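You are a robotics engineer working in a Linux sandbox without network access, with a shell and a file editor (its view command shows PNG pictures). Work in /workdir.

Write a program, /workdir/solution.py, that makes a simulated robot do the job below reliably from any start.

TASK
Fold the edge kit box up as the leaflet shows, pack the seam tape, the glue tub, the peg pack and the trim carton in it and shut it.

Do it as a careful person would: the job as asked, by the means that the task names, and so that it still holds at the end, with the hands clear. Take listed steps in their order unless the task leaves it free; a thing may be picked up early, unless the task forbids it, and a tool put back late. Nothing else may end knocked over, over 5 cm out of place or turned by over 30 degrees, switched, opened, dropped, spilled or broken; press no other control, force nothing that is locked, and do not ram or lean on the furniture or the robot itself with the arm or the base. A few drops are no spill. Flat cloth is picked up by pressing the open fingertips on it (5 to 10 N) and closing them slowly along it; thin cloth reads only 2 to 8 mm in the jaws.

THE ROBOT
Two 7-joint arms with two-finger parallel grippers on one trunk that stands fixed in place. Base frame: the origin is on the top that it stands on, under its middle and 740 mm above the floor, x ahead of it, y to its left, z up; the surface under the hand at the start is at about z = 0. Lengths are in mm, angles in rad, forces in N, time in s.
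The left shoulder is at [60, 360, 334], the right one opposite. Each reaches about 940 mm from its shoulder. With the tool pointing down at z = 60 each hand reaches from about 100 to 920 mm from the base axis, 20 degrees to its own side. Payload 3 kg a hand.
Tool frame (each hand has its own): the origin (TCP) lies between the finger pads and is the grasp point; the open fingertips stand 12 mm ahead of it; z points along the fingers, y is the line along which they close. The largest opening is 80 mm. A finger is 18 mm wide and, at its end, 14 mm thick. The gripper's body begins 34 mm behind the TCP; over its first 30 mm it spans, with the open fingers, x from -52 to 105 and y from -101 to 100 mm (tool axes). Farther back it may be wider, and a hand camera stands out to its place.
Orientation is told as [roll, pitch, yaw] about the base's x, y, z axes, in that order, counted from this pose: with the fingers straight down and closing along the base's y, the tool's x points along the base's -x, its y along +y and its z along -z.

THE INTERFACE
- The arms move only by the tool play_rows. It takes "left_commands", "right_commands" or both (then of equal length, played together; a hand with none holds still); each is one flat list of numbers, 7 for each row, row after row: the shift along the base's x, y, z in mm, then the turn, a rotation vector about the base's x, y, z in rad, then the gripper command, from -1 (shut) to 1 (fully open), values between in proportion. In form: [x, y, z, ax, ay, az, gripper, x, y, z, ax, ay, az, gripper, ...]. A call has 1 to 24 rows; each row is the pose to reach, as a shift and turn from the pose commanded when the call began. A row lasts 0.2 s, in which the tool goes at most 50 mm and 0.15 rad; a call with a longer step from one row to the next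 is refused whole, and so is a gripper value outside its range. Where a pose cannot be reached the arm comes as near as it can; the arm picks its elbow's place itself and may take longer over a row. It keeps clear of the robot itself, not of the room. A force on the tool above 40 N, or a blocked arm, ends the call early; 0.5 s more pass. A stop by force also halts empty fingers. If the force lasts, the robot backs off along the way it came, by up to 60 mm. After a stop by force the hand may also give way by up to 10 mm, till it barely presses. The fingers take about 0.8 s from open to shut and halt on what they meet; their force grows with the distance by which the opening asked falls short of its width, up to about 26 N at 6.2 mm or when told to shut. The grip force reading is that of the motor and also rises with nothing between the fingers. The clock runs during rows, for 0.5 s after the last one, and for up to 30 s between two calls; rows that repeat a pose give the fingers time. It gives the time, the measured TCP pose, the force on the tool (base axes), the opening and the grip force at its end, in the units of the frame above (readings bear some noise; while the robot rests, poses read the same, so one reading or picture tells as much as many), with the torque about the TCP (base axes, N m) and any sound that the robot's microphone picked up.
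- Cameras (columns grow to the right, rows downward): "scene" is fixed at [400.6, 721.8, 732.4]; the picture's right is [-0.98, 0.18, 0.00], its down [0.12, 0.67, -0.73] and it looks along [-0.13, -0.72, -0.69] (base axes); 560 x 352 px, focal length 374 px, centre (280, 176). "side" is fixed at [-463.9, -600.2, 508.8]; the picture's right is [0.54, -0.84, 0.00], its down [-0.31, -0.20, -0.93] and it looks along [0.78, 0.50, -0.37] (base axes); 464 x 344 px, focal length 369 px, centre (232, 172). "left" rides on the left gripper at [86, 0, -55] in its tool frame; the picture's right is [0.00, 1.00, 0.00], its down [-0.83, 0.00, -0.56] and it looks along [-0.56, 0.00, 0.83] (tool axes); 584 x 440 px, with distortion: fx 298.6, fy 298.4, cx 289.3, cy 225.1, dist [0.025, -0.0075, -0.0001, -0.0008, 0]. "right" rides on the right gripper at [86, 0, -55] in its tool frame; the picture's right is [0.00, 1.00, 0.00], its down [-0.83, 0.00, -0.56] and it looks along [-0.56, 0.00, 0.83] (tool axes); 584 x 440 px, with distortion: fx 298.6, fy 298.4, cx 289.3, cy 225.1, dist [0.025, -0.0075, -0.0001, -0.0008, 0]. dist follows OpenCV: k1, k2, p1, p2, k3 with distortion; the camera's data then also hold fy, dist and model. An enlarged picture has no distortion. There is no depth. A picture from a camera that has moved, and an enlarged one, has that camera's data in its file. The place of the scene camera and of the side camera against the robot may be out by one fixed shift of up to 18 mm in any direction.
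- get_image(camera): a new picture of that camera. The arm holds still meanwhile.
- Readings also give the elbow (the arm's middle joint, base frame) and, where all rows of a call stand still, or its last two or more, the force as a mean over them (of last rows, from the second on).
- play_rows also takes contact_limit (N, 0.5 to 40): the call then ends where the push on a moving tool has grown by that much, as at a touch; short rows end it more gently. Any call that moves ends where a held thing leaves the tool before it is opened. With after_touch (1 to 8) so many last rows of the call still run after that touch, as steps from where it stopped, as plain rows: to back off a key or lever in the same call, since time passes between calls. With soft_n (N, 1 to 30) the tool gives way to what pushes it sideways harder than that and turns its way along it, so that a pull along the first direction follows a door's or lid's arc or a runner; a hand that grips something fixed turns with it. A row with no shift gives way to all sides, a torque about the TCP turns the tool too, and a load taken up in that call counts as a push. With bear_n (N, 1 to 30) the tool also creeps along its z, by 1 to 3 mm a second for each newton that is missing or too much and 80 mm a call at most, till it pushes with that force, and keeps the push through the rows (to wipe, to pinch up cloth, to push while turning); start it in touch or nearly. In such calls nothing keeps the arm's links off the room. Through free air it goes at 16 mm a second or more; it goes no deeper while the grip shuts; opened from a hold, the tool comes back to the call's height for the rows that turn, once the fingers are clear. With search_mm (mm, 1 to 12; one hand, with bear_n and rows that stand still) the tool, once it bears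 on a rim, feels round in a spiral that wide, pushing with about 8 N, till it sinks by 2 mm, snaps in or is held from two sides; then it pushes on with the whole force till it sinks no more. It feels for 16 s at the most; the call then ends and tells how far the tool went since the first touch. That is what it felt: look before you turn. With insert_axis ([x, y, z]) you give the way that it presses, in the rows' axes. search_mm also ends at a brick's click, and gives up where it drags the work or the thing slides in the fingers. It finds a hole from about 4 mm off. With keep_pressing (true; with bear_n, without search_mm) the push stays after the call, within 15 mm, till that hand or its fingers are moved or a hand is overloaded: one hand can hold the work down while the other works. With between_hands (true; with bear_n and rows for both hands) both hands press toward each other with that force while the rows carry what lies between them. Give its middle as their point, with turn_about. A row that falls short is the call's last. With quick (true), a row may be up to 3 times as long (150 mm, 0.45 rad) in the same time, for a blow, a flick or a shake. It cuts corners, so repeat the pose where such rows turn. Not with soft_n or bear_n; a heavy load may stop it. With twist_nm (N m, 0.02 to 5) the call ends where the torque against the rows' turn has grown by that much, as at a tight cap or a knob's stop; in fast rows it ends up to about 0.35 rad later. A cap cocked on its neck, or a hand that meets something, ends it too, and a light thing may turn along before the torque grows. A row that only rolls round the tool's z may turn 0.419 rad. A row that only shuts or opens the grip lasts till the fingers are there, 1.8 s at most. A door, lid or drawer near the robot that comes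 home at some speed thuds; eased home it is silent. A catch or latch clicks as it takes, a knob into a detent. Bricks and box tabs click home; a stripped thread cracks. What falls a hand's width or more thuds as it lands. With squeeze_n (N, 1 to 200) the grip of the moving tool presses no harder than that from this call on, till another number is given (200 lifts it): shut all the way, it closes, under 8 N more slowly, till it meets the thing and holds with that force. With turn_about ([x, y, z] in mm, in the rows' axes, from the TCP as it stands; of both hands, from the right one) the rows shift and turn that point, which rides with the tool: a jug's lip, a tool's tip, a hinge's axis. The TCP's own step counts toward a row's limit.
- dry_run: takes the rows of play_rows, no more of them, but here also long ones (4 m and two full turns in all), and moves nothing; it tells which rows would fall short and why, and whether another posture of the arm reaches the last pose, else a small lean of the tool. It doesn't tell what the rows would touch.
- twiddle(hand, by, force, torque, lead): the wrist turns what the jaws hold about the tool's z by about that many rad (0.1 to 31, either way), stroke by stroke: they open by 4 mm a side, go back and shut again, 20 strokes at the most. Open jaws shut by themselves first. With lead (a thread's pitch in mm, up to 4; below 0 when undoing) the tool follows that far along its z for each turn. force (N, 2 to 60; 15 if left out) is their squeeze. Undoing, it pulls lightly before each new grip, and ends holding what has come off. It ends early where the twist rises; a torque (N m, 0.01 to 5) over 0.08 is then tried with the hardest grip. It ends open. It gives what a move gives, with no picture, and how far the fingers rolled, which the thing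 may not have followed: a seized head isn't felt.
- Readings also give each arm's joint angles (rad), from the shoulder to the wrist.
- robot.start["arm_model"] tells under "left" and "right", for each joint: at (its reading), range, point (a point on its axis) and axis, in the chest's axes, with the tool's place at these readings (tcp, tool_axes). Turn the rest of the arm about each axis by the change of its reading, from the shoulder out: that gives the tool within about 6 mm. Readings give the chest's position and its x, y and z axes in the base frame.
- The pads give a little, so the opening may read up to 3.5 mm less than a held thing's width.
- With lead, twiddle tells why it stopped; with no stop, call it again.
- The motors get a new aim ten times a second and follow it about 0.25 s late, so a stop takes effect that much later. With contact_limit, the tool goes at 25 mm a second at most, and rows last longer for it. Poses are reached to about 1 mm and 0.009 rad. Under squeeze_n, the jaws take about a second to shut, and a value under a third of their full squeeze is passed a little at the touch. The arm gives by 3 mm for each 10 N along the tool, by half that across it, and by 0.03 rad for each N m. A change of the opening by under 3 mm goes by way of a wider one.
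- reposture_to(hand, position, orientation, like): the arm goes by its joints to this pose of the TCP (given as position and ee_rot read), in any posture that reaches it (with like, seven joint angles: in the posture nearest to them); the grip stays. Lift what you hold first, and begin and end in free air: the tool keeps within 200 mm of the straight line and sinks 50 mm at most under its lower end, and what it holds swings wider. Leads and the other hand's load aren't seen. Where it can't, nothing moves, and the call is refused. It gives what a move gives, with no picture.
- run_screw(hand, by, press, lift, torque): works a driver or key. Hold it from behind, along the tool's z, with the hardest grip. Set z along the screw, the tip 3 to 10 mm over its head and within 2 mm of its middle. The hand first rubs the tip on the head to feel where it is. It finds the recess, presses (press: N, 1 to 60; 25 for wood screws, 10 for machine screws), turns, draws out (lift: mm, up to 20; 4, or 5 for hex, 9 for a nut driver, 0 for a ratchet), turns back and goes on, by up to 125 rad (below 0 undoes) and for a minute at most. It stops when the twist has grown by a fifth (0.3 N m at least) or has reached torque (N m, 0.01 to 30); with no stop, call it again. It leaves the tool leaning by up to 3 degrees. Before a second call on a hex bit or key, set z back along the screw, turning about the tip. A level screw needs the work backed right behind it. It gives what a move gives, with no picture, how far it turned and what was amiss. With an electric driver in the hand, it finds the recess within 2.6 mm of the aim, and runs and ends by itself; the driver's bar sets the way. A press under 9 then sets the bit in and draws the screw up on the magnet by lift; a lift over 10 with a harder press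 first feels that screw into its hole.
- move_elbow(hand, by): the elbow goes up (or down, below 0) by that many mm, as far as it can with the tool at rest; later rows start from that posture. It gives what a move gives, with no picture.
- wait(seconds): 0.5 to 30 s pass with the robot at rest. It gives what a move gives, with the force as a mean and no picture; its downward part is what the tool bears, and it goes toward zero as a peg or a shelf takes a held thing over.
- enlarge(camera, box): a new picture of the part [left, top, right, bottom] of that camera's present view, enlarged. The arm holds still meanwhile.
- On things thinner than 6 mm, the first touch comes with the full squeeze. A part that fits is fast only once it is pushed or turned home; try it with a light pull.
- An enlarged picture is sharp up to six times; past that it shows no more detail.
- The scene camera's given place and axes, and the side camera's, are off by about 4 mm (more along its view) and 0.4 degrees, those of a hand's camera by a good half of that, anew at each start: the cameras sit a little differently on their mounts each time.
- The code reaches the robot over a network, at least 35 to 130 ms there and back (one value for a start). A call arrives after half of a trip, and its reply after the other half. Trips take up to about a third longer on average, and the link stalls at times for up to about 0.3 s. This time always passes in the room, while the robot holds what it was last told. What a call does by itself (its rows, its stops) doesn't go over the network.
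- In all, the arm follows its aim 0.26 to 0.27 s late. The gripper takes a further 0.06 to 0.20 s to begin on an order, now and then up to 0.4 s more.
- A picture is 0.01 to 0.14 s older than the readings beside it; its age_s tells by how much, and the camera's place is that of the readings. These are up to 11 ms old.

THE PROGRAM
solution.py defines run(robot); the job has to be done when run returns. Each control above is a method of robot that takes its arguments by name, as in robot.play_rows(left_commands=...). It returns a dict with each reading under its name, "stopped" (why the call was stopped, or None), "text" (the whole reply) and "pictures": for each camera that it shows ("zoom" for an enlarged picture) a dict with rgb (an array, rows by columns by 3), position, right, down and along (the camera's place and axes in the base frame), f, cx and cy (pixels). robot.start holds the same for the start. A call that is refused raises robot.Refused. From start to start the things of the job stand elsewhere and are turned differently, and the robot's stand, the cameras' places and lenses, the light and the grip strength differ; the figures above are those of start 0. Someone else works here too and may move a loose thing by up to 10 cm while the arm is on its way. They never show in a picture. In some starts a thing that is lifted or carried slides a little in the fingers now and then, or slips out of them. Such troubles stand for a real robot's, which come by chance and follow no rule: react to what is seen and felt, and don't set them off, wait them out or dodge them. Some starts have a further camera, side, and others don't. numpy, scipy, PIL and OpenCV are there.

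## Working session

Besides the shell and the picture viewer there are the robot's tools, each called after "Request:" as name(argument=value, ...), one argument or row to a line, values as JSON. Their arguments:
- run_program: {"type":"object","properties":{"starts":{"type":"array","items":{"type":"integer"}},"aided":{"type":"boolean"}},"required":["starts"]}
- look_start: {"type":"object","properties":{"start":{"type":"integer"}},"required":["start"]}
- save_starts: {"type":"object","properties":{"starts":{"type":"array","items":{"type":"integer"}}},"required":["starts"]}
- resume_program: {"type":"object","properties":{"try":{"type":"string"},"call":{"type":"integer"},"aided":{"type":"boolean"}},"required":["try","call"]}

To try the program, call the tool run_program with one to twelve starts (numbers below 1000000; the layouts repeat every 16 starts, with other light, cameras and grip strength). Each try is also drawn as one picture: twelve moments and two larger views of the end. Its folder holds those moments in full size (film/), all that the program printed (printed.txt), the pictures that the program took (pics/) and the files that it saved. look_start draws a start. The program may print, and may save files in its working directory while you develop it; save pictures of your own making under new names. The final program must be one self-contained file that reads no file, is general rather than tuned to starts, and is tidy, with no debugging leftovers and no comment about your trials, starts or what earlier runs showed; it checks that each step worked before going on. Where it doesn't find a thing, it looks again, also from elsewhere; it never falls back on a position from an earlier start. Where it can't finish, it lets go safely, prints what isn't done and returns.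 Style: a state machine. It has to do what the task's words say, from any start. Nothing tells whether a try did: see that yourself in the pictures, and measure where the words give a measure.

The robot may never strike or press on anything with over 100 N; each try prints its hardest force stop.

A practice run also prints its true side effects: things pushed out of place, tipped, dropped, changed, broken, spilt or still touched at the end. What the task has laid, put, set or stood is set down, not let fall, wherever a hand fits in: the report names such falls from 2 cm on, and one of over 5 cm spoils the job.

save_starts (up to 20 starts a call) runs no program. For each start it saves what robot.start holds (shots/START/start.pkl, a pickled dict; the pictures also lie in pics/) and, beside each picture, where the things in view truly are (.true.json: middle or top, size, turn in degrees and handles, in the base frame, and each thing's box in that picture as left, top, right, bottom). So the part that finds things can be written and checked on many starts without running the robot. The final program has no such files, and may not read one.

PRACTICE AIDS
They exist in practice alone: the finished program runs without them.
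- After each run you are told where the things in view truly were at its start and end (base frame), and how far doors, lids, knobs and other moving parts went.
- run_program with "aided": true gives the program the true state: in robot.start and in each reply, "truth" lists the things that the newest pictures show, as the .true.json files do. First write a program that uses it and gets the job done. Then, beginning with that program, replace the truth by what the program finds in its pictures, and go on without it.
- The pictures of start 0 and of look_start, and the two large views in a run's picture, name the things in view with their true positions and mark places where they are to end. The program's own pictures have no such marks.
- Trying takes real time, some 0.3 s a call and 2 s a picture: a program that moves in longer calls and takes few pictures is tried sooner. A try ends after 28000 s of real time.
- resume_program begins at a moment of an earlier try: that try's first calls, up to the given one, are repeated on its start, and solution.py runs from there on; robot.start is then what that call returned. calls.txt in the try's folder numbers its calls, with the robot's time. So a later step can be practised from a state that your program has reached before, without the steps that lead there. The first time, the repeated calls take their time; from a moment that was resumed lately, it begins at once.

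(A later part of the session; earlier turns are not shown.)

```bash
cd /workdir && ls && cat base.py && cat steps.py && cat e.py
```

```text
L.sh
base.py
e.py
kin.py
lib_img.py
mk.sh
pics
plan.py
runs
shots
solution.py
start0
steps.py
tmp
import numpy as np, math, json, time
from scipy.spatial.transform import Rotation as Rot
np.set_printoptions(precision=1,suppress=True,linewidth=200)
R0=np.diag([-1.,1.,-1.])
HANDS=('left','right')
LOG=open('log.txt','w')
def log(*a): print(*a,file=LOG,flush=True)
def rot_of(rpy): return Rot.from_euler('xyz',rpy).as_matrix()@R0
def rv(v): return Rot.from_rotvec(v).as_matrix()
def Rz(a): return rv([0,0,a])
def Ry(a): return rv([0,a,0])
def Rx(a): return rv([a,0,0])
D=math.radians
def cosd(a): return math.cos(D(a))
def sind(a): return math.sin(D(a))
STRICT=[True]
class B:
    def __init__(s,robot):
        s.r=robot; s.last=dict(robot.start); s.p={}; s.R={}; s.g={}; s.n=0
        for h in HANDS:
            s.sync(h); s.g[h]=min(1,max(-1,robot.start[h+'_grip_width']/40-1))
            if s.g[h]<-0.9: s.g[h]=-1
    def sync(s,h):
        s.p[h]=np.array(s.last[h+'_position'],float); s.R[h]=rot_of(s.last[h+'_ee_rot'])
    def pos(s,h): return np.array(s.last[h+'_position'],float)
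    def rot(s,h): return rot_of(s.last[h+'_ee_rot'])
    def force(s,h): return np.array(s.last.get(h+'_mean force',s.last[h+'_force']),float)
    def dense(s,h,wps,step,ang):
        K=[(s.p[h],s.R[h],s.g[h])]
        for w in wps: K.append((np.array(w[0],float),w[1],w[2] if len(w)>2 else K[-1][2]))
        A=[Rot.from_matrix(b[1]@a[1].T).as_rotvec() for a,b in zip(K,K[1:])]
        L=[max(np.linalg.norm(b[0]-a[0])/step,np.linalg.norm(w)/ang,1.0 if np.linalg.norm(b[0]-a[0])+np.linalg.norm(w)<1e-6 else 0) for a,b,w in zip(K,K[1:],A)]
        C=np.r_[0,np.cumsum(L)]; T=C[-1]; ts=[]; t=0; v=0; v0=min(1,5/step)
        while t<T-1e-6:
            v=min(1,v+max(v0,0.34),max(v0,0.4*(T-t))); t=min(T,t+v); ts.append(t)
        out=[]
        for t in ts:
            i=min(len(L)-1,max(0,int(np.searchsorted(C,t-1e-9)-1))); u=(t-C[i])/max(L[i],1e-9)
            out.append((K[i][0]+(K[i+1][0]-K[i][0])*u,rv(A[i]*u)@K[i][1],K[i+1][2]))
        return out
    def rows(s,h,ws):
        return [float(x) for p,R,g in ws for x in list(p-s.p[h])+list(Rot.from_matrix(R@s.R[h].T).as_rotvec())+[g]]
    def play(s,step=35,ang=0.12,left=None,right=None,**kw):
        P={h:s.dense(h,w,step,ang) for h,w in(('left',left),('right',right)) if w is not None}
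        n=max(len(v) for v in P.values())
        for h in P: P[h]+=[P[h][-1]]*(n-len(P[h]))
        for i in range(0,n,24):
            s.last=s.r.play_rows(**{h+'_commands':s.rows(h,P[h][i:i+24]) for h in P},**kw); s.n+=1
            for h in P: s.p[h],s.R[h],s.g[h]=P[h][i:i+24][-1]
            short='out of reach' in s.last['text']
            if s.last['stopped'] or 'bear_n' in kw or short:
                for h in P: s.sync(h)
            t=s.last['text']; extra=[l for l in t.split('\n') if not l.startswith(('left_','right_','clock','chest','left joints','right joints','stops so'))]
            extra=[l[:200] for l in extra if 'as much as was asked' not in l]
            if extra: log('   NOTE',extra)
            if short and STRICT[0]: raise RuntimeError('reach')
            if s.last['stopped'] or short: break
        return s.last
    def move(s,h,p,R=None,g=None,**kw):
        return s.play(**{h:[(p,s.R[h] if R is None else R,s.g[h] if g is None else g)]},**kw)
    def still(s,h,n=3,g=None,**kw):
        return s.play(step=1,**{h:[(s.p[h],s.R[h],s.g[h] if g is None else g)]*n},**kw)
    def fix(s,h,p,R):
        for _ in range(2):
            e=p-s.pos(h); E=R@s.rot(h).T
            if np.linalg.norm(e)<0.25: break
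            s.move(h,s.p[h]+e,E@s.R[h],step=2)
        s.p[h]=np.array(p); s.R[h]=R
def angles(r):
    t=r.get('truth') or []
    o={x['name'][13:].replace('right','R').replace('left','L').replace(' ',''):x['now'] for x in t if 'now' in x}
    b=[x for x in t if x['name']=='edge kit box']
    return ' '.join(f'{k}={v:.1f}' for k,v in sorted(o.items()) if abs(v)>0.5)+(f" | box {b[0]['centre'][0]:.0f},{b[0]['centre'][1]:.0f} {b[0]['yaw']:.0f}"+(f" t{b[0]['tilt']}" if b[0]['tilt'] else '') if b else '')
class Box:
    def __init__(s,r):
        b=[x for x in r['truth'] if x['name']=='edge kit box'][0]
        s.o=np.array([b['centre'][0],b['centre'][1],0.]); s.yaw=D(b['yaw']); s.Q=Rz(s.yaw)
    def P(s,x,y,z): return s.o+s.Q@np.array([x,y,z],float)
    def loc(s,p): return s.Q.T@(p-s.o)
    def R(s,yaw=0,lean=0,toward=0):
        t=D(toward); return s.Q@rv(np.array([-math.sin(t),math.cos(t),0])*D(lean))@Rz(D(yaw))@R0
    def tip(s,x,y,z,R): return (s.P(x,y,z)-12*R[:,2],R)
def look(b,cam,box=None):
    r=b.r.get_image(camera=cam) if box is None else b.r.enlarge(camera=cam,box=box)
    b.n+=1; b.last['truth']=r['truth']; return r
def zoom_at(b,cam,P,half):
    pic=b.r.start['pictures'][cam]
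    d=np.array(P)-pic['position']; z=d@pic['along']
    u=pic['cx']+pic['f']*(d@pic['right'])/z; v=pic['cy']+pic['f']*(d@pic['down'])/z
    h=half*pic['f']/z
    return look(b,cam,[int(u-h*1.5),int(v-h),int(u+h*1.5),int(v+h)])
def report(b,X,tag):
    f=lambda v:'('+','.join(f'{x:.1f}' for x in v)+')'
    log(b.n,tag,*[h[0].upper()+f(X.loc(b.pos(h)+12*b.rot(h)[:,2]))+' F'+f(X.Q.T@b.force(h)) for h in('right','left')],'|',angles(b.last))
def ang(b,name):
    for x in b.last.get('truth') or []:
        if x['name']=='edge kit box '+name: return x['now']
    return float('nan')
# ---------- geometry
def mir(P): return [(-x,y) for x,y in P][::-1]
_E=[(89.5,78.5),(134,78.5),(134,114),(124,134),(89.5,134)]
_W=[(81.5,135),(95,140),(106,150),(115,163),(121.5,180),(121.5,260),(81.5,277)]
def rect(x0,x1,y0,y1): return [(x0,y0),(x1,y0),(x1,y1),(x0,y1)]
PAN={'base':(None,None,None,rect(-86.5,86.5,-81.5,81.5)),
 'right side':('base',(86.5,0),(1,0),rect(86.5,135.5,-78.5,78.5)),'left side':('base',(-86.5,0),(-1,0),rect(-135.5,-86.5,-78.5,78.5)),
 'right back ear':('right side',(0,78.5),(0,1),_E),'left back ear':('left side',(0,78.5),(0,1),mir(_E)),
 'right front ear':('right side',(0,-78.5),(0,-1),[(x,-y) for x,y in _E]),'left front ear':('left side',(0,-78.5),(0,-1),[(-x,-y) for x,y in _E]),
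 'front wall':('base',(0,-81.5),(0,-1),rect(-87,87,-130.5,-81.5)),'wall top':('front wall',(0,-130.5),(0,-1),rect(-84,84,-137.4,-130.5)),
 'inner wall':('wall top',(0,-137.4),(0,-1),[(-81,-184),(81,-184),(83,-137.4),(-83,-137.4)]),
 'back wall':('base',(0,81.5),(0,1),rect(-86.5,86.5,81.5,130.5)),'lid':('back wall',(0,130.5),(0,1),rect(-81.5,81.5,130.5,283.4)),
 'right lid wing':('lid',(81.5,0),(1,0),_W),'left lid wing':('lid',(-81.5,0),(-1,0),mir(_W)),
 'lid flap':('lid',(0,283.4),(0,1),[(-77,283.4),(77,283.4),(65,323.4),(-65,323.4)])}
def frames(A):
    T={'base':(np.eye(3),np.zeros(3))}
    for n,(par,h,u,_) in PAN.items():
        if par:
            h=np.array([*h,1.5]); Q=rv(np.array([u[1],-u[0],0])*D(A.get(n,0))); R,t=T[par]; T[n]=(R@Q,t+R@(h-Q@h))
    return T
def outline(n,step=5):
    P=np.array(PAN[n][3],float); o=[]
    for a,b in zip(P,np.roll(P,-1,0)):
        k=max(1,int(np.linalg.norm(b-a)/step)); o+=[a+(b-a)*i/k for i in range(k)]
    return np.c_[np.array(o),np.full(len(o),1.5)]
OUT={n:outline(n) for n in PAN}
HB={'body':((0,0,-67),(20,102,33)),'mid':((0,0,-72),(31,55,28)),'small':((-40,0,-61),(12,18,19)),'cam':((90,0,-62),(15,18,18)),'brk':((50,0,-76),(30,8,12))}
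def hand_sdf(P,p,R):
    L=(P-p)@R; o={}
    for n,(c,h) in HB.items():
        q=np.abs(L-c)-h; o[n]=(np.linalg.norm(np.maximum(q,0),axis=1)+np.minimum(q.max(1),0)).min()
    o['wrist']=(np.linalg.norm(L-np.c_[np.zeros((len(L),2)),np.clip(L[:,2],-225,-135)],axis=1)-46).min()
    n=min(o,key=o.get); return o[n],n
def _hp():
    o=[]
    for c,h in HB.values():
        g=[np.linspace(-v,v,max(2,int(v/6)+1)) for v in h]; G=np.array(np.meshgrid(*g)).reshape(3,-1).T
        o.append(G[(np.abs(np.abs(G)-h)<1e-6).sum(1)>=2]+c)
    o.append([(46*math.cos(a),46*math.sin(a),z) for a in np.arange(0,6.28,0.4) for z in range(-260,-100,25)])
    return np.vstack(o)
HP=_hp()
KNOWN={}
def remember(r):
    for x in r.get('truth') or []:
        if 'now' in x: KNOWN[x['name'][13:]]=x['now']
def clearance(b,X):
    remember(b.last); T=frames(KNOWN); s=''
    H={h:(b.pos(h),b.rot(h)) for h in HANDS}
    for h,o in(HANDS,HANDS[::-1]):
        d,n=hand_sdf(HP@H[o][1].T+H[o][0],*H[h])
        if d<12: s+=f' !{h}.{n}-hand {d:.0f}'
        for pn in PAN:
            d,n=hand_sdf((OUT[pn]@T[pn][0].T+T[pn][1])@X.Q.T+X.o,*H[h])
            if d<4: s+=f' !{h[0]}.{n}-{pn} {d-1.5:.0f}'
    return s
def short(A):
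    ab=lambda n:''.join(w[0] for w in n.split()).upper() if n not in('lid',) else 'LID'
    return ' '.join(f'{ab(k)}={v:.0f}' for k,v in A.items() if abs(v)>1.5)
T00=time.time()
def rep(b,X,tag,hs=HANDS):
    f=lambda v:'('+','.join(f'{x:.1f}' for x in v)+')'
    c=clearance(b,X); bx=[x for x in b.last.get('truth') or [] if x['name']=='edge kit box']
    log(f'{b.n} t{b.last["clock"]:.0f}/{time.time()-T00:.0f}',tag,*[h[0].upper()+f(X.loc(b.pos(h)+12*b.rot(h)[:,2]))+' F'+f(X.Q.T@b.force(h)) for h in hs],'|',short({k:KNOWN[k] for k in PAN if k in KNOWN}),
        f"| {bx[0]['centre'][0]:.0f},{bx[0]['centre'][1]:.0f},{bx[0]['yaw']:.0f}"+(f" t{bx[0]['tilt']}" if bx[0]['tilt'] else '') if bx else '',c)
def true_box(r):
    remember(r); X=Box(r); T=frames(KNOWN); a=[];w=[]
    C={'right side':(111,0),'left side':(-111,0),'front wall':(0,-106),'back wall':(0,106),'lid':(0,207),'wall top':(0,-134),'lid flap':(0,303.4)}
    for x in r['truth']:
        n=x['name'][13:]
        if x['name']=='edge kit box': a.append((0,0)); w.append(x['centre'][:2])
        elif n in C: a.append((T[n][0]@[*C[n],1.5]+T[n][1])[:2]); w.append(x['centre'][:2])
    if len(a)>2:
        a=np.array(a,float); w=np.array(w,float); a0=a-a.mean(0); w0=w-w.mean(0)
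        X.yaw=math.atan2((a0[:,0]*w0[:,1]-a0[:,1]*w0[:,0]).sum(),(a0*w0).sum()); X.Q=Rz(X.yaw); X.o=np.r_[w.mean(0),0]-X.Q@np.r_[a.mean(0),0]
    return X
def wait(b,t): b.last=b.r.wait(seconds=t); b.n+=1
DOWN=[0,0,-1]
class Fail(Exception): pass
def hold(b,X,h,x,y,R,z=3,F=25,high=110):
    b.play(**{h:[X.tip(x,y,high,R)+(-1,),X.tip(x,y,z+10,R)]})
    b.move(h,*X.tip(x,y,z-8,R),contact_limit=3,step=2)
    b.still(h,4,bear_n=F,keep_pressing=True,insert_axis=DOWN); rep(b,X,'hold',[h])
def up(b,h,z):
    b.sync(h); b.move(h,[*b.p[h][:2],z],step=20)
class Crease:
    """frame on a hinge: u outward, v along, z up"""
    def __init__(s,X,x,y,deg,cam_in,w,m=1):
        s.o=X.P(x,y,0); s.Q=X.Q@Rz(D(deg)); s.base=R0 if cam_in else Rz(math.pi)@R0; s.m=m; s.g=w/40-1
        s.half=w/2+12.3; s.ax=[float(v) for v in -s.Q[:,0]]
    def corner(s,k): return s.base.T@np.array([-8.5,k*s.m*s.half,-12])
    def pose(s,k,p,yaw=0,roll=0,lean=0):
        R=s.Q@Rz(D(yaw*s.m))@Rx(D(roll*s.m))@Ry(D(lean))@s.base
        return (s.o+s.Q@np.array(p,float)-R@s.corner(k),R,s.g)
    def where(s,b,h,k): return s.Q.T@(b.pos(h)+b.rot(h)@s.corner(k)-s.o)
def lift(b,X,h,C,L,plan,F0=8,high=110):
    v=C.m*C.half; ya=math.degrees(2.7/C.half); ro=math.degrees(2.3/C.half); kw=dict(insert_axis=C.ax)
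    b.play(**{h:[C.pose(1,[L+6,v,high],ya),C.pose(1,[L+6,v,7],ya)]})
    P=C.pose(1,[L+4,v,1.0],ya,-0.5); b.move(h,*P,step=1.5); b.fix(h,*P[:2])
    b.move(h,b.p[h]-10*C.Q[:,0],step=0.8,contact_limit=2.5)
    b.still(h,5,bear_n=F0,**kw); a=C.where(b,h,1); rep(b,X,f'edge {a}',[h])
    a=a+[0,0,4.5]
    b.play(**{h:[C.pose(1,a,ya,ro-0.5),C.pose(1,a,0,ro-0.5)]},step=1,ang=0.016*52/C.half,bear_n=F0,**kw)
    a=C.where(b,h,-1); th=math.degrees(4.5/L)
    b.move(h,*C.pose(-1,a,-ya,ro-0.5),step=1,ang=0.018*52/C.half,bear_n=F0,**kw); a0=C.where(b,h,-1); rep(b,X,f'handover {a0}',[h])
    for t,F,st in plan:
        n=4; pts=[b.p[h]+C.Q@[L*(cosd(u)-cosd(th)),0,L*(sind(u)-sind(th))] for u in np.linspace(th,t,n+1)[1:]]; th=t
        b.play(**{h:[(p,b.R[h]) for p in pts]},step=st,bear_n=F,**kw); a=C.where(b,h,-1); rep(b,X,f'lift {t} {a}',[h])
        if b.force(h)@C.Q[:,0]<1.2: raise Fail('lift')
    return a0[0]-L
def fold_pose(C,L,t,du,d=10,lean_max=20):
    lam=float(np.clip((t-60)/78*lean_max,0,lean_max))
    if t<=90+lam: p=np.array([L*cosd(t)+1.5*sind(t)-d*sind(lam),0,1.5+L*sind(t)-1.5*cosd(t)-d*cosd(lam)])
    else: p=np.array([(L-d)*cosd(t)+1.5*sind(t),0,1.5+(L-d)*sind(t)-1.5*cosd(t)])
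    return C.pose(0,p+[du,0,0],lean=lam)
def side(b,X,s):
    hold(b,X,'left',-30*s,45,X.R(0 if s>0 else -180,12,90))
    C=Crease(X,86.5*s,-20,0 if s>0 else 180,True,80,m=s)
    du=lift(b,X,'right',C,49,((14,11,1.3),(35,12,2)))
    b.play(right=[fold_pose(C,49,t,du,d=min(10,5+(t-45)/8)) for t in range(45,141,5)],step=5); wait(b,7); rep(b,X,'over')
    b.play(right=[fold_pose(C,49,t,du) for t in range(135,59,-15)],step=8); rep(b,X,'let go',['right'])
    up(b,'right',150); b.move('right',X.P(60*s,-130,200)); up(b,'left',150)
def ear_pose(X,sx,sy,f,z,off=0,w=45):
    e=np.array([-sx*sind(f),sy*cosd(f)]); n=np.array([sx*cosd(f),sy*sind(f)])
    r=44 if f<=90 else 32+(f-90)/10
    c=np.array([86.5*sx,78.5*sy])+r*e+(1.5+off)*n
    pad=c[0]-(sx*12.3 if f>90 else 0)
    return X.tip(pad-sx*w/2,c[1]+sy*8.5,z,X.R(-90*sy))+(w/40-1,)
def ear(b,X,h,sx,sy,top):
    z=lambda f:float(np.interp(f,[60,95],[8,31]))
    P=ear_pose(X,sx,sy,0,8,18); b.play(**{h:[(P[0]+[0,0,75],)+P[1:],P]})
    for a,c in((0,45),(45,90),(90,top)):
        b.play(**{h:[ear_pose(X,sx,sy,f,z(f)) for f in np.linspace(a,c,10)]},step=5); rep(b,X,f'ear {c}',[h])
    wait(b,5)
    b.play(**{h:[ear_pose(X,sx,sy,f,31) for f in np.linspace(top,60,8)]},step=10); up(b,h,100); rep(b,X,'let go')
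def drag(b,X,h,goal,yaw,at=(0,106),gain=1.12,F=15):
    R=X.R(-90 if h=='left' else 90); p0=X.tip(*at,3,R)[0]
    b.play(**{h:[X.tip(*at,100,R)+(1,),X.tip(*at,13,R)]})
    b.move(h,*X.tip(*at,-4,R),contact_limit=3,step=2); b.still(h,3,bear_n=F,insert_axis=DOWN)
    d=np.r_[goal,0]+Rz(D(yaw))@[*at,0]-X.P(*at,0); turn=(D(yaw)-X.yaw)*gain
    b.move(h,b.p[h]+d*gain,Rz(turn)@b.R[h],step=3.5,ang=0.03,bear_n=F,insert_axis=DOWN); rep(b,X,'dragged',[h]); up(b,h,120)
def safe(f):
    def run(robot):
        b=B(robot)
        try: f(b)
        except (Fail,RuntimeError) as e: log('FAILED',e)
    return run
@safe
def run(b):
    X=true_box(b.last)
    b.play(left=[([300,50,300],X.R(-90),1)],right=[([380,-330,300],X.R(30),1)])
    look(b,'left'); X=true_box(b.last)
    drag(b,X,'left',(265,0),0)
    look(b,'left'); X=true_box(b.last)
    b.play(left=[(X.P(-10,50,200),X.R(0),-1)],right=[(X.P(100,-150,250),X.R(0),1)],ang=0.14)
    look(b,'right'); X=true_box(b.last)
    side(b,X,1); X=true_box(b.last)
    b.play(left=[(X.P(30,70,200),X.R(-90),-1),(X.P(30,70,200),X.R(-179),-1)],right=[(X.P(0,-180,250),X.R(90),1),(X.P(-110,-100,250),X.R(179),1)],ang=0.14)
    look(b,'right'); X=true_box(b.last)
    side(b,X,-1)
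    b.play(left=[(X.P(0,60,150),X.R(-90),-1)],right=[(X.P(0,-130,200),X.R(90),1)],ang=0.14)
    look(b,'right'); X=true_box(b.last)
    hold(b,X,'left',0,35,X.R(-90,10,90),z=9)
    X=true_box(b.last); ear(b,X,'right',1,-1,135)
    X=true_box(b.last); ear(b,X,'right',-1,-1,135)
    b.move('right',X.P(0,-130,180)); look(b,'right')
```

```bash
cd /workdir && cat plan.py && cat kin.py && cat lib_img.py && cat mk.sh L.sh && ls runs | tail -5 && ls start0/pics
```

```text
import os; os.chdir('/workdir/tmp')
import sys; sys.path.insert(0,'/workdir')
exec(open('/workdir/base.py').read()); exec(open('/workdir/steps.py').read())
from kin import ARM
def mkbox(x,y,d):
    X=Box.__new__(Box); X.o=np.array([x,y,0.]); X.yaw=D(d); X.Q=Rz(X.yaw); return X
def solve(h,p,R):
    A=ARM[h]; sg=1 if h=='right' else -1; best=None
    a=math.atan2(p[1]+360*sg,p[0]-60); yw=math.atan2(-R[1,0],-R[0,0])
    for k in(-1,0,1):
        q7=sg*(a-yw)+2*math.pi*k
        if not -4.0<q7<2.5: continue
        q=np.array([sg*a,0.2,0,2.3,0,0.6,np.clip(q7,-3.6,2.05)])
        for _ in range(2):
            ref=q.copy(); ref[2]=0; q,e=A.ik(p,R,q,qref=ref,margin=0.01)
        q,e=A.ik(p,R,q,margin=0.01,qref=q)
        if best is None or e<best[1]: best=(q,e)
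    return best
def skel(h,q):
    x,R,P,A=ARM[h].fk(q); W=P[4]; F=x-207*R[:,2]
    seg=lambda a,b:np.linspace(a,b,12)
    return np.vstack([seg(P[0]-[0,0,300],P[0]),seg(P[0],P[3]),seg(P[3],W),seg(W,F),seg(F-30*R[:,2],x-110*R[:,2])])
def check(X,L,Rr,A={},tag=''):
    H={'left':L,'right':Rr}; s=tag; S={}
    for h in HANDS:
        if H[h] is None: continue
        q,e=solve(h,H[h][0],H[h][1]); S[h]=skel(h,q); m=np.minimum(q-ARM[h].rng[:,0],ARM[h].rng[:,1]-q)
        s+=f' | {h[0]} e{e:.0f} j{m.argmin()+1}:{m.min():.2f}'
        T=frames(A); o=[]
        for pn in PAN:
            d,n=hand_sdf((OUT[pn]@T[pn][0].T+T[pn][1])@X.Q.T+X.o,*H[h][:2]); o.append((d-1.5,n,pn))
        d=min(o); s+=f' {d[1]}-{d[2]} {d[0]:.0f}'
        P=HP@H[h][1].T+H[h][0]; s+=f' pole {np.hypot(P[:,0],P[:,1]+15).min():.0f} xmax {(P[:,0]-P[:,2]*0.577).max():.0f}'
    if len(S)==2:
        d=min(hand_sdf(HP@H[o][1].T+H[o][0],*H[h][:2]) for h,o in(HANDS,HANDS[::-1]))
        s+=f' | hands {d[0]:.0f} {d[1]} arms {np.linalg.norm(S["left"][:,None]-S["right"][None],axis=2).min():.0f}'
    print(s)
import numpy as np, pickle, math
from scipy.spatial.transform import Rotation as Rot
def rod(k,a):
    K=np.array([[0,-k[2],k[1]],[k[2],0,-k[0]],[-k[1],k[0],0]])
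    return np.eye(3)+math.sin(a)*K+(1-math.cos(a))*K@K
class Arm:
    def __init__(s,start,h):
        m=start['arm_model'][h]; c=np.array([0,0,334.])
        s.at=np.array(m['at']); s.rng=np.array(m['range']); s.pt=np.array(m['point'])+c
        s.ax=np.array(m['axis']); s.ax/=np.linalg.norm(s.ax,axis=1)[:,None]
        s.tcp=np.array(m['tcp'])+c; s.Rt=np.array(m['tool_axes']).T
    def fk(s,q):
        R=np.eye(3); t=np.zeros(3); P=[];A=[];Ts=[]
        for i in range(7):
            P.append(R@s.pt[i]+t); A.append(R@s.ax[i])
            Q=rod(s.ax[i],q[i]-s.at[i]); t=t+R@(s.pt[i]-Q@s.pt[i]); R=R@Q; Ts.append((R,t))
        return R@s.tcp+t,R@s.Rt,np.array(P),np.array(A)
    def ik(s,p,R,q,margin=0.03,it=60,qref=None):
        q=q.copy(); lo=s.rng[:,0]+margin; hi=s.rng[:,1]-margin; mid=(lo+hi)/2
        for k in range(it):
            x,Q,P,A=s.fk(q)
            e=np.r_[(p-x)/300,Rot.from_matrix(R@Q.T).as_rotvec()]
            n=np.linalg.norm(e)
            if n<1e-3 and k>5: break
            if n>0.4: e*=0.4/n
            J=np.vstack([np.cross(A,x-P).T/300,A.T])
            w=np.ones(7)
            for _ in range(3):
                Jw=J*w; Ji=(Jw.T@np.linalg.inv(Jw@Jw.T+1e-4*np.eye(6)))*w[:,None]
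                u=(q-mid)/(hi-mid); g=-0.05*u**5 if qref is None else 0.2*(qref-q)
                dq=Ji@e+(np.eye(7)-Ji@J)@(g*w)
                bad=((q+dq<lo)|(q+dq>hi))&(w>0)
                if not bad.any(): break
                w[bad]=0
            q=np.clip(q+dq,lo,hi)
        x,Q,P,A=s.fk(q)
        return q,np.linalg.norm(p-x)+300*np.linalg.norm(Rot.from_matrix(R@Q.T).as_rotvec())
S=pickle.load(open('/workdir/shots/0/start.pkl','rb'))
ARM={h:Arm(S,h) for h in('left','right')}
import json, numpy as np, cv2, glob
from PIL import Image
def load(path):
    c=json.load(open(path[:-4]+'.json'))
    for k in('position','right','down','along'): c[k]=np.array(c[k],float)
    c['rgb']=np.array(Image.open(path).convert('RGB'))
    return c
def project(c,P):
    d=np.asarray(P,float)-c['position']
    z=d@c['along']; x=d@c['right']/z; y=d@c['down']/z
    if 'dist' in c and c['dist'] is not None:
        k1,k2,p1,p2,k3=c['dist']; r2=x*x+y*y; g=1+k1*r2+k2*r2*r2+k3*r2**3
        x,y=x*g+2*p1*x*y+p2*(r2+2*x*x), y*g+p1*(r2+2*y*y)+2*p2*x*y
    return np.stack([c['cx']+c['f']*x,c['cy']+c.get('fy',c['f'])*y],-1),z
def ortho(c,o,yaw,xr,yr,res,z=3.):
    """top view, box frame: columns = +x, rows = -y"""
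    xs=np.arange(xr[0],xr[1],res); ys=np.arange(yr[1],yr[0],-res)
    X,Y=np.meshgrid(xs,ys); cs,sn=np.cos(yaw),np.sin(yaw)
    P=np.stack([o[0]+cs*X-sn*Y,o[1]+sn*X+cs*Y,np.full_like(X,z)],-1)
    uv,zz=project(c,P); uv=uv.astype(np.float32)-0.5
    im=cv2.remap(c['rgb'],uv[...,0],uv[...,1],cv2.INTER_CUBIC,borderValue=0)
    h,w=c['rgb'].shape[:2]
    ok=(uv[...,0]>=1)&(uv[...,0]<w-2)&(uv[...,1]>=1)&(uv[...,1]<h-2)&(zz>0)
    return im,ok
def plane_view(c,o,ex,ey,xr,yr,res,grid=10):
    xs=np.arange(xr[0],xr[1],res); ys=np.arange(yr[1],yr[0],-res)
    X,Y=np.meshgrid(xs,ys)
    P=np.array(o,float)+X[...,None]*np.array(ex,float)+Y[...,None]*np.array(ey,float)
    uv,zz=project(c,P); uv=uv.astype(np.float32)-0.5
    im=cv2.remap(c['rgb'],uv[...,0],uv[...,1],cv2.INTER_CUBIC,borderValue=0).copy()
    ov=im.copy()
    for x in range(int(np.ceil(xr[0]/grid))*grid,int(xr[1]),grid):
        u=int((x-xr[0])/res); cv2.line(ov,(u,0),(u,im.shape[0]),(255,0,0)); 
    for y in range(int(np.ceil(yr[0]/grid))*grid,int(yr[1]),grid):
        v=int((yr[1]-y)/res); cv2.line(ov,(0,v),(im.shape[1],v),(255,0,0))
    im=cv2.addWeighted(im,0.75,ov,0.25,0)
    for x in range(int(np.ceil(xr[0]/grid))*grid,int(xr[1]),grid): cv2.putText(im,str(x),(int((x-xr[0])/res)-8,10),0,0.33,(255,255,0))
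    for y in range(int(np.ceil(yr[0]/grid))*grid,int(yr[1]),grid): cv2.putText(im,str(y),(0,int((yr[1]-y)/res)+3),0,0.33,(255,255,0))
    return im
#!/bin/bash
cat base.py steps.py "$1" > solution.py; python -c "import ast;ast.parse(open('solution.py').read())"
#!/bin/bash
cat $(ls -d /workdir/runs/* | tail -1)/log.txt | cut -c1-250
026_start1
027_start1
028_start1
029_start13
030_start1
000_left.json
000_left.png
000_right.json
000_right.png
000_scene.json
000_scene.png
000_side.json
000_side.png
```

View /workdir/start0/pics/000_scene.png

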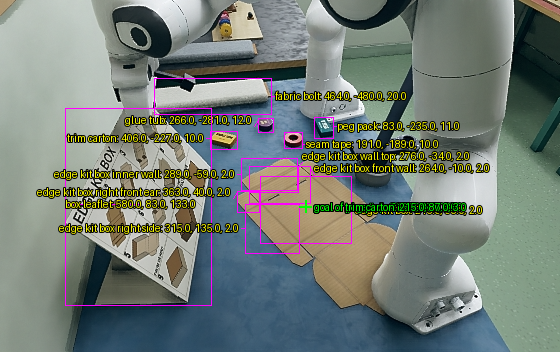

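```bash
cd /workdir && ls -la pics tmp | head -80; ls runs/030_start1 runs/030_start1/pics; cat runs/030_start1/log.txt; cat runs/030_start1/printed.txt; cat start0/pics/000_scene.json; ls shots/0 shots/0/pics; cat shots/0/pics/*scene*.true.json | head -150
```

```text
pics:
total 8
drwxr-xr-x 2 agent agent 4096 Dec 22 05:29 .
drwxr-xr-x 7 agent agent 4096 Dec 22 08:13 ..

tmp:
total 10328
drwxr-xr-x 2 agent agent    4096 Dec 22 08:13 .
drwxr-xr-x 7 agent agent    4096 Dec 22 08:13 ..
-rw-r--r-- 1 agent agent  911906 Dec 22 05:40 a.png
-rw-r--r-- 1 agent agent 1382810 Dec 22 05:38 hand.png
-rw-r--r-- 1 agent agent 1544613 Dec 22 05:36 leaf.png
-rw-r--r-- 1 agent agent       0 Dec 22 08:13 log.txt
-rw-r--r-- 1 agent agent  981978 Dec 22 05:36 ortho.png
-rw-r--r-- 1 agent agent     717 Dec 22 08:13 p1.py
-rw-r--r-- 1 agent agent 2206418 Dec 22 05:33 scenes0.png
-rw-r--r-- 1 agent agent 2199423 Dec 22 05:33 scenes1.png
-rw-r--r-- 1 agent agent 1326882 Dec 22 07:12 sides.png
runs/030_start1:
calls.txt
film
film.png
log.txt
pics
printed.txt
solution.py

runs/030_start1/pics:
000_left.json
000_left.png
000_right.json
000_right.png
000_scene.json
000_scene.png
000_side.json
000_side.png
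002_left.json
002_left.png
010_left.json
010_left.png
013_right.json
013_right.png
   NOTE ['stopped in row 7 (left hand): the force on the tool passed its limit at 40 N (the readings are from after the stop); the commanded pose is now the measured one']
6 t13/20 dragged L(9.1,117.4,3.4) F(1.0,0.2,1.3) |  | 247,-163,18 
13 t26/38 hold L(-28.6,44.7,3.7) F(0.6,4.6,18.8) |  | 247,-163,18 
19 t36/57 edge [48.5 51.9  1. ] R(145.2,-20.1,1.4) F(5.4,0.0,-0.2) |  | 247,-163,18 
21 t39/65 handover [ 47.1 -53.3   1.8] R(143.7,-21.3,3.7) F(6.2,-3.2,-1.0) | RS=5 | 246,-164,18 
22 t41/69 lift 14 [ 44.5 -54.5   8.7] R(141.3,-22.6,10.7) F(8.5,-4.5,-2.5) | RS=13 | 245,-165,17 
23 t44/74 lift 35 [ 36.4 -54.5  26.6] R(133.3,-22.6,28.5) F(8.6,-5.6,1.6) | RS=36 | 245,-165,17 
   NOTE ['the right forearm leant on something, up to 16 N']
25 t55/95 over L(-31.0,43.3,3.6) F(-3.2,4.2,23.5) R(62.2,-18.5,25.2) F(4.2,-0.1,6.0) | RS=140 RBE=-11 RFE=-11 | 245,-165,17  !left.body-hand -6 !right.cam-hand -0
   NOTE ['the right forearm leant on something, up to 16 N']
26 t58/100 let go R(114.5,-17.5,31.3) F(0.1,0.2,-0.2) | RS=82 | 244,-165,17  !left.mid-hand 11
   NOTE ["right hand out of reach, approached as far as the arm can: row 14 (row 14: the arm would meet the robot's body; short by 4.0 mm and 0.052 rad)"]
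FAILED reach
{"position": [400.6, 721.8, 732.4], "right": [-0.9841, 0.1775, 0.0], "down": [0.1216, 0.6741, -0.7286], "along": [-0.1294, -0.717, -0.685], "f": 373.8, "cx": 280.0, "cy": 176.0, "age_s": 0.095}shots/0:
pics
start.pkl

shots/0/pics:
000_left.json
000_left.png
000_left.true.json
000_right.json
000_right.png
000_right.true.json
000_scene.json
000_scene.png
000_scene.true.json
000_side.json
000_side.png
000_side.true.json
{"time_s": 0.0, "things": [{"name": "edge kit box", "centre": [216.0, 85.0, 2.0], "size": [173.0, 163.0, 3.0], "yaw": 27.0, "tilt": 0, "foot_top_z": [0.0, 3.0], "box": [260, 176, 351, 243]}, {"name": "seam tape", "centre": [191.0, -189.0, 10.0], "size": [54.0, 54.0, 19.0], "yaw": -6.0, "tilt": 0, "foot_top_z": [0.0, 19.0], "box": [284, 132, 302, 148]}, {"name": "edge kit box inside", "top": [215.0, 87.0, 3.0], "size": [146.0, 126.0], "yaw": 27.0}, {"name": "glue tub", "centre": [266.0, -281.0, 12.0], "size": [50.0, 50.0, 23.0], "yaw": -82.0, "tilt": 0, "foot_top_z": [0.0, 23.0], "box": [258, 118, 273, 132]}, {"name": "peg pack", "centre": [83.0, -235.0, 11.0], "size": [80.0, 40.0, 22.0], "yaw": 92.0, "tilt": 0, "foot_top_z": [0.0, 22.0], "box": [314, 117, 333, 138]}, {"name": "trim carton", "centre": [406.0, -227.0, 10.0], "size": [70.0, 45.0, 20.0], "yaw": 148.0, "tilt": 0, "foot_top_z": [0.0, 20.0], "box": [210, 131, 237, 149]}, {"name": "box leaflet", "centre": [580.0, 83.0, 133.0], "size": [420.0, 193.0, 265.0], "yaw": -99.0, "tilt": 0, "foot_top_z": [0.0, 265.0], "box": [65, 108, 211, 305]}, {"name": "fabric bolt", "centre": [464.0, -480.0, 20.0], "size": [130.0, 480.0, 40.0], "yaw": -89.0, "tilt": 0, "foot_top_z": [0.0, 40.0], "box": [154, 78, 271, 114]}, {"name": "edge kit box right front ear", "centre": [363.0, 40.0, 2.0], "handles": [[370.0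, 17.0, 2.0]], "moves": "turns", "axis": [-0.89, -0.45, 0.0], "pivot": [351.0, 66.0, 2.0], "now": -0.0, "shut_open": [90.0, 0.0], "box": [237, 191, 259, 212]}, {"name": "edge kit box inner wall", "centre": [289.0, -59.0, 2.0], "handles": [[296.0, -73.0, 2.0]], "moves": "turns", "axis": [-0.89, -0.45, 0.0], "pivot": [278.0, -37.0, 2.0], "now": 0.0, "shut_open": [90.0, 0.0], "box": [241, 158, 297, 190]}, {"name": "edge kit box wall top", "centre": [276.0, -34.0, 2.0], "moves": "turns", "axis": [-0.89, -0.45, 0.0], "pivot": [275.0, -31.0, 2.0], "now": -0.0, "shut_open": [90.0, 0.0], "box": [249, 166, 298, 192]}, {"name": "edge kit box right side", "centre": [315.0, 135.0, 2.0], "moves": "turns", "axis": [0.45, -0.89, 0.0], "pivot": [293.0, 124.0, 2.0], "now": 0.0, "shut_open": [90.0, 0.0], "box": [245, 204, 299, 253]}, {"name": "edge kit box front wall", "centre": [264.0, -10.0, 2.0], "moves": "turns", "axis": [-0.89, -0.45, 0.0], "pivot": [253.0, 12.0, 2.0], "now": -0.0, "shut_open": [90.0, 0.0], "box": [249, 166, 310, 203]}]}
```

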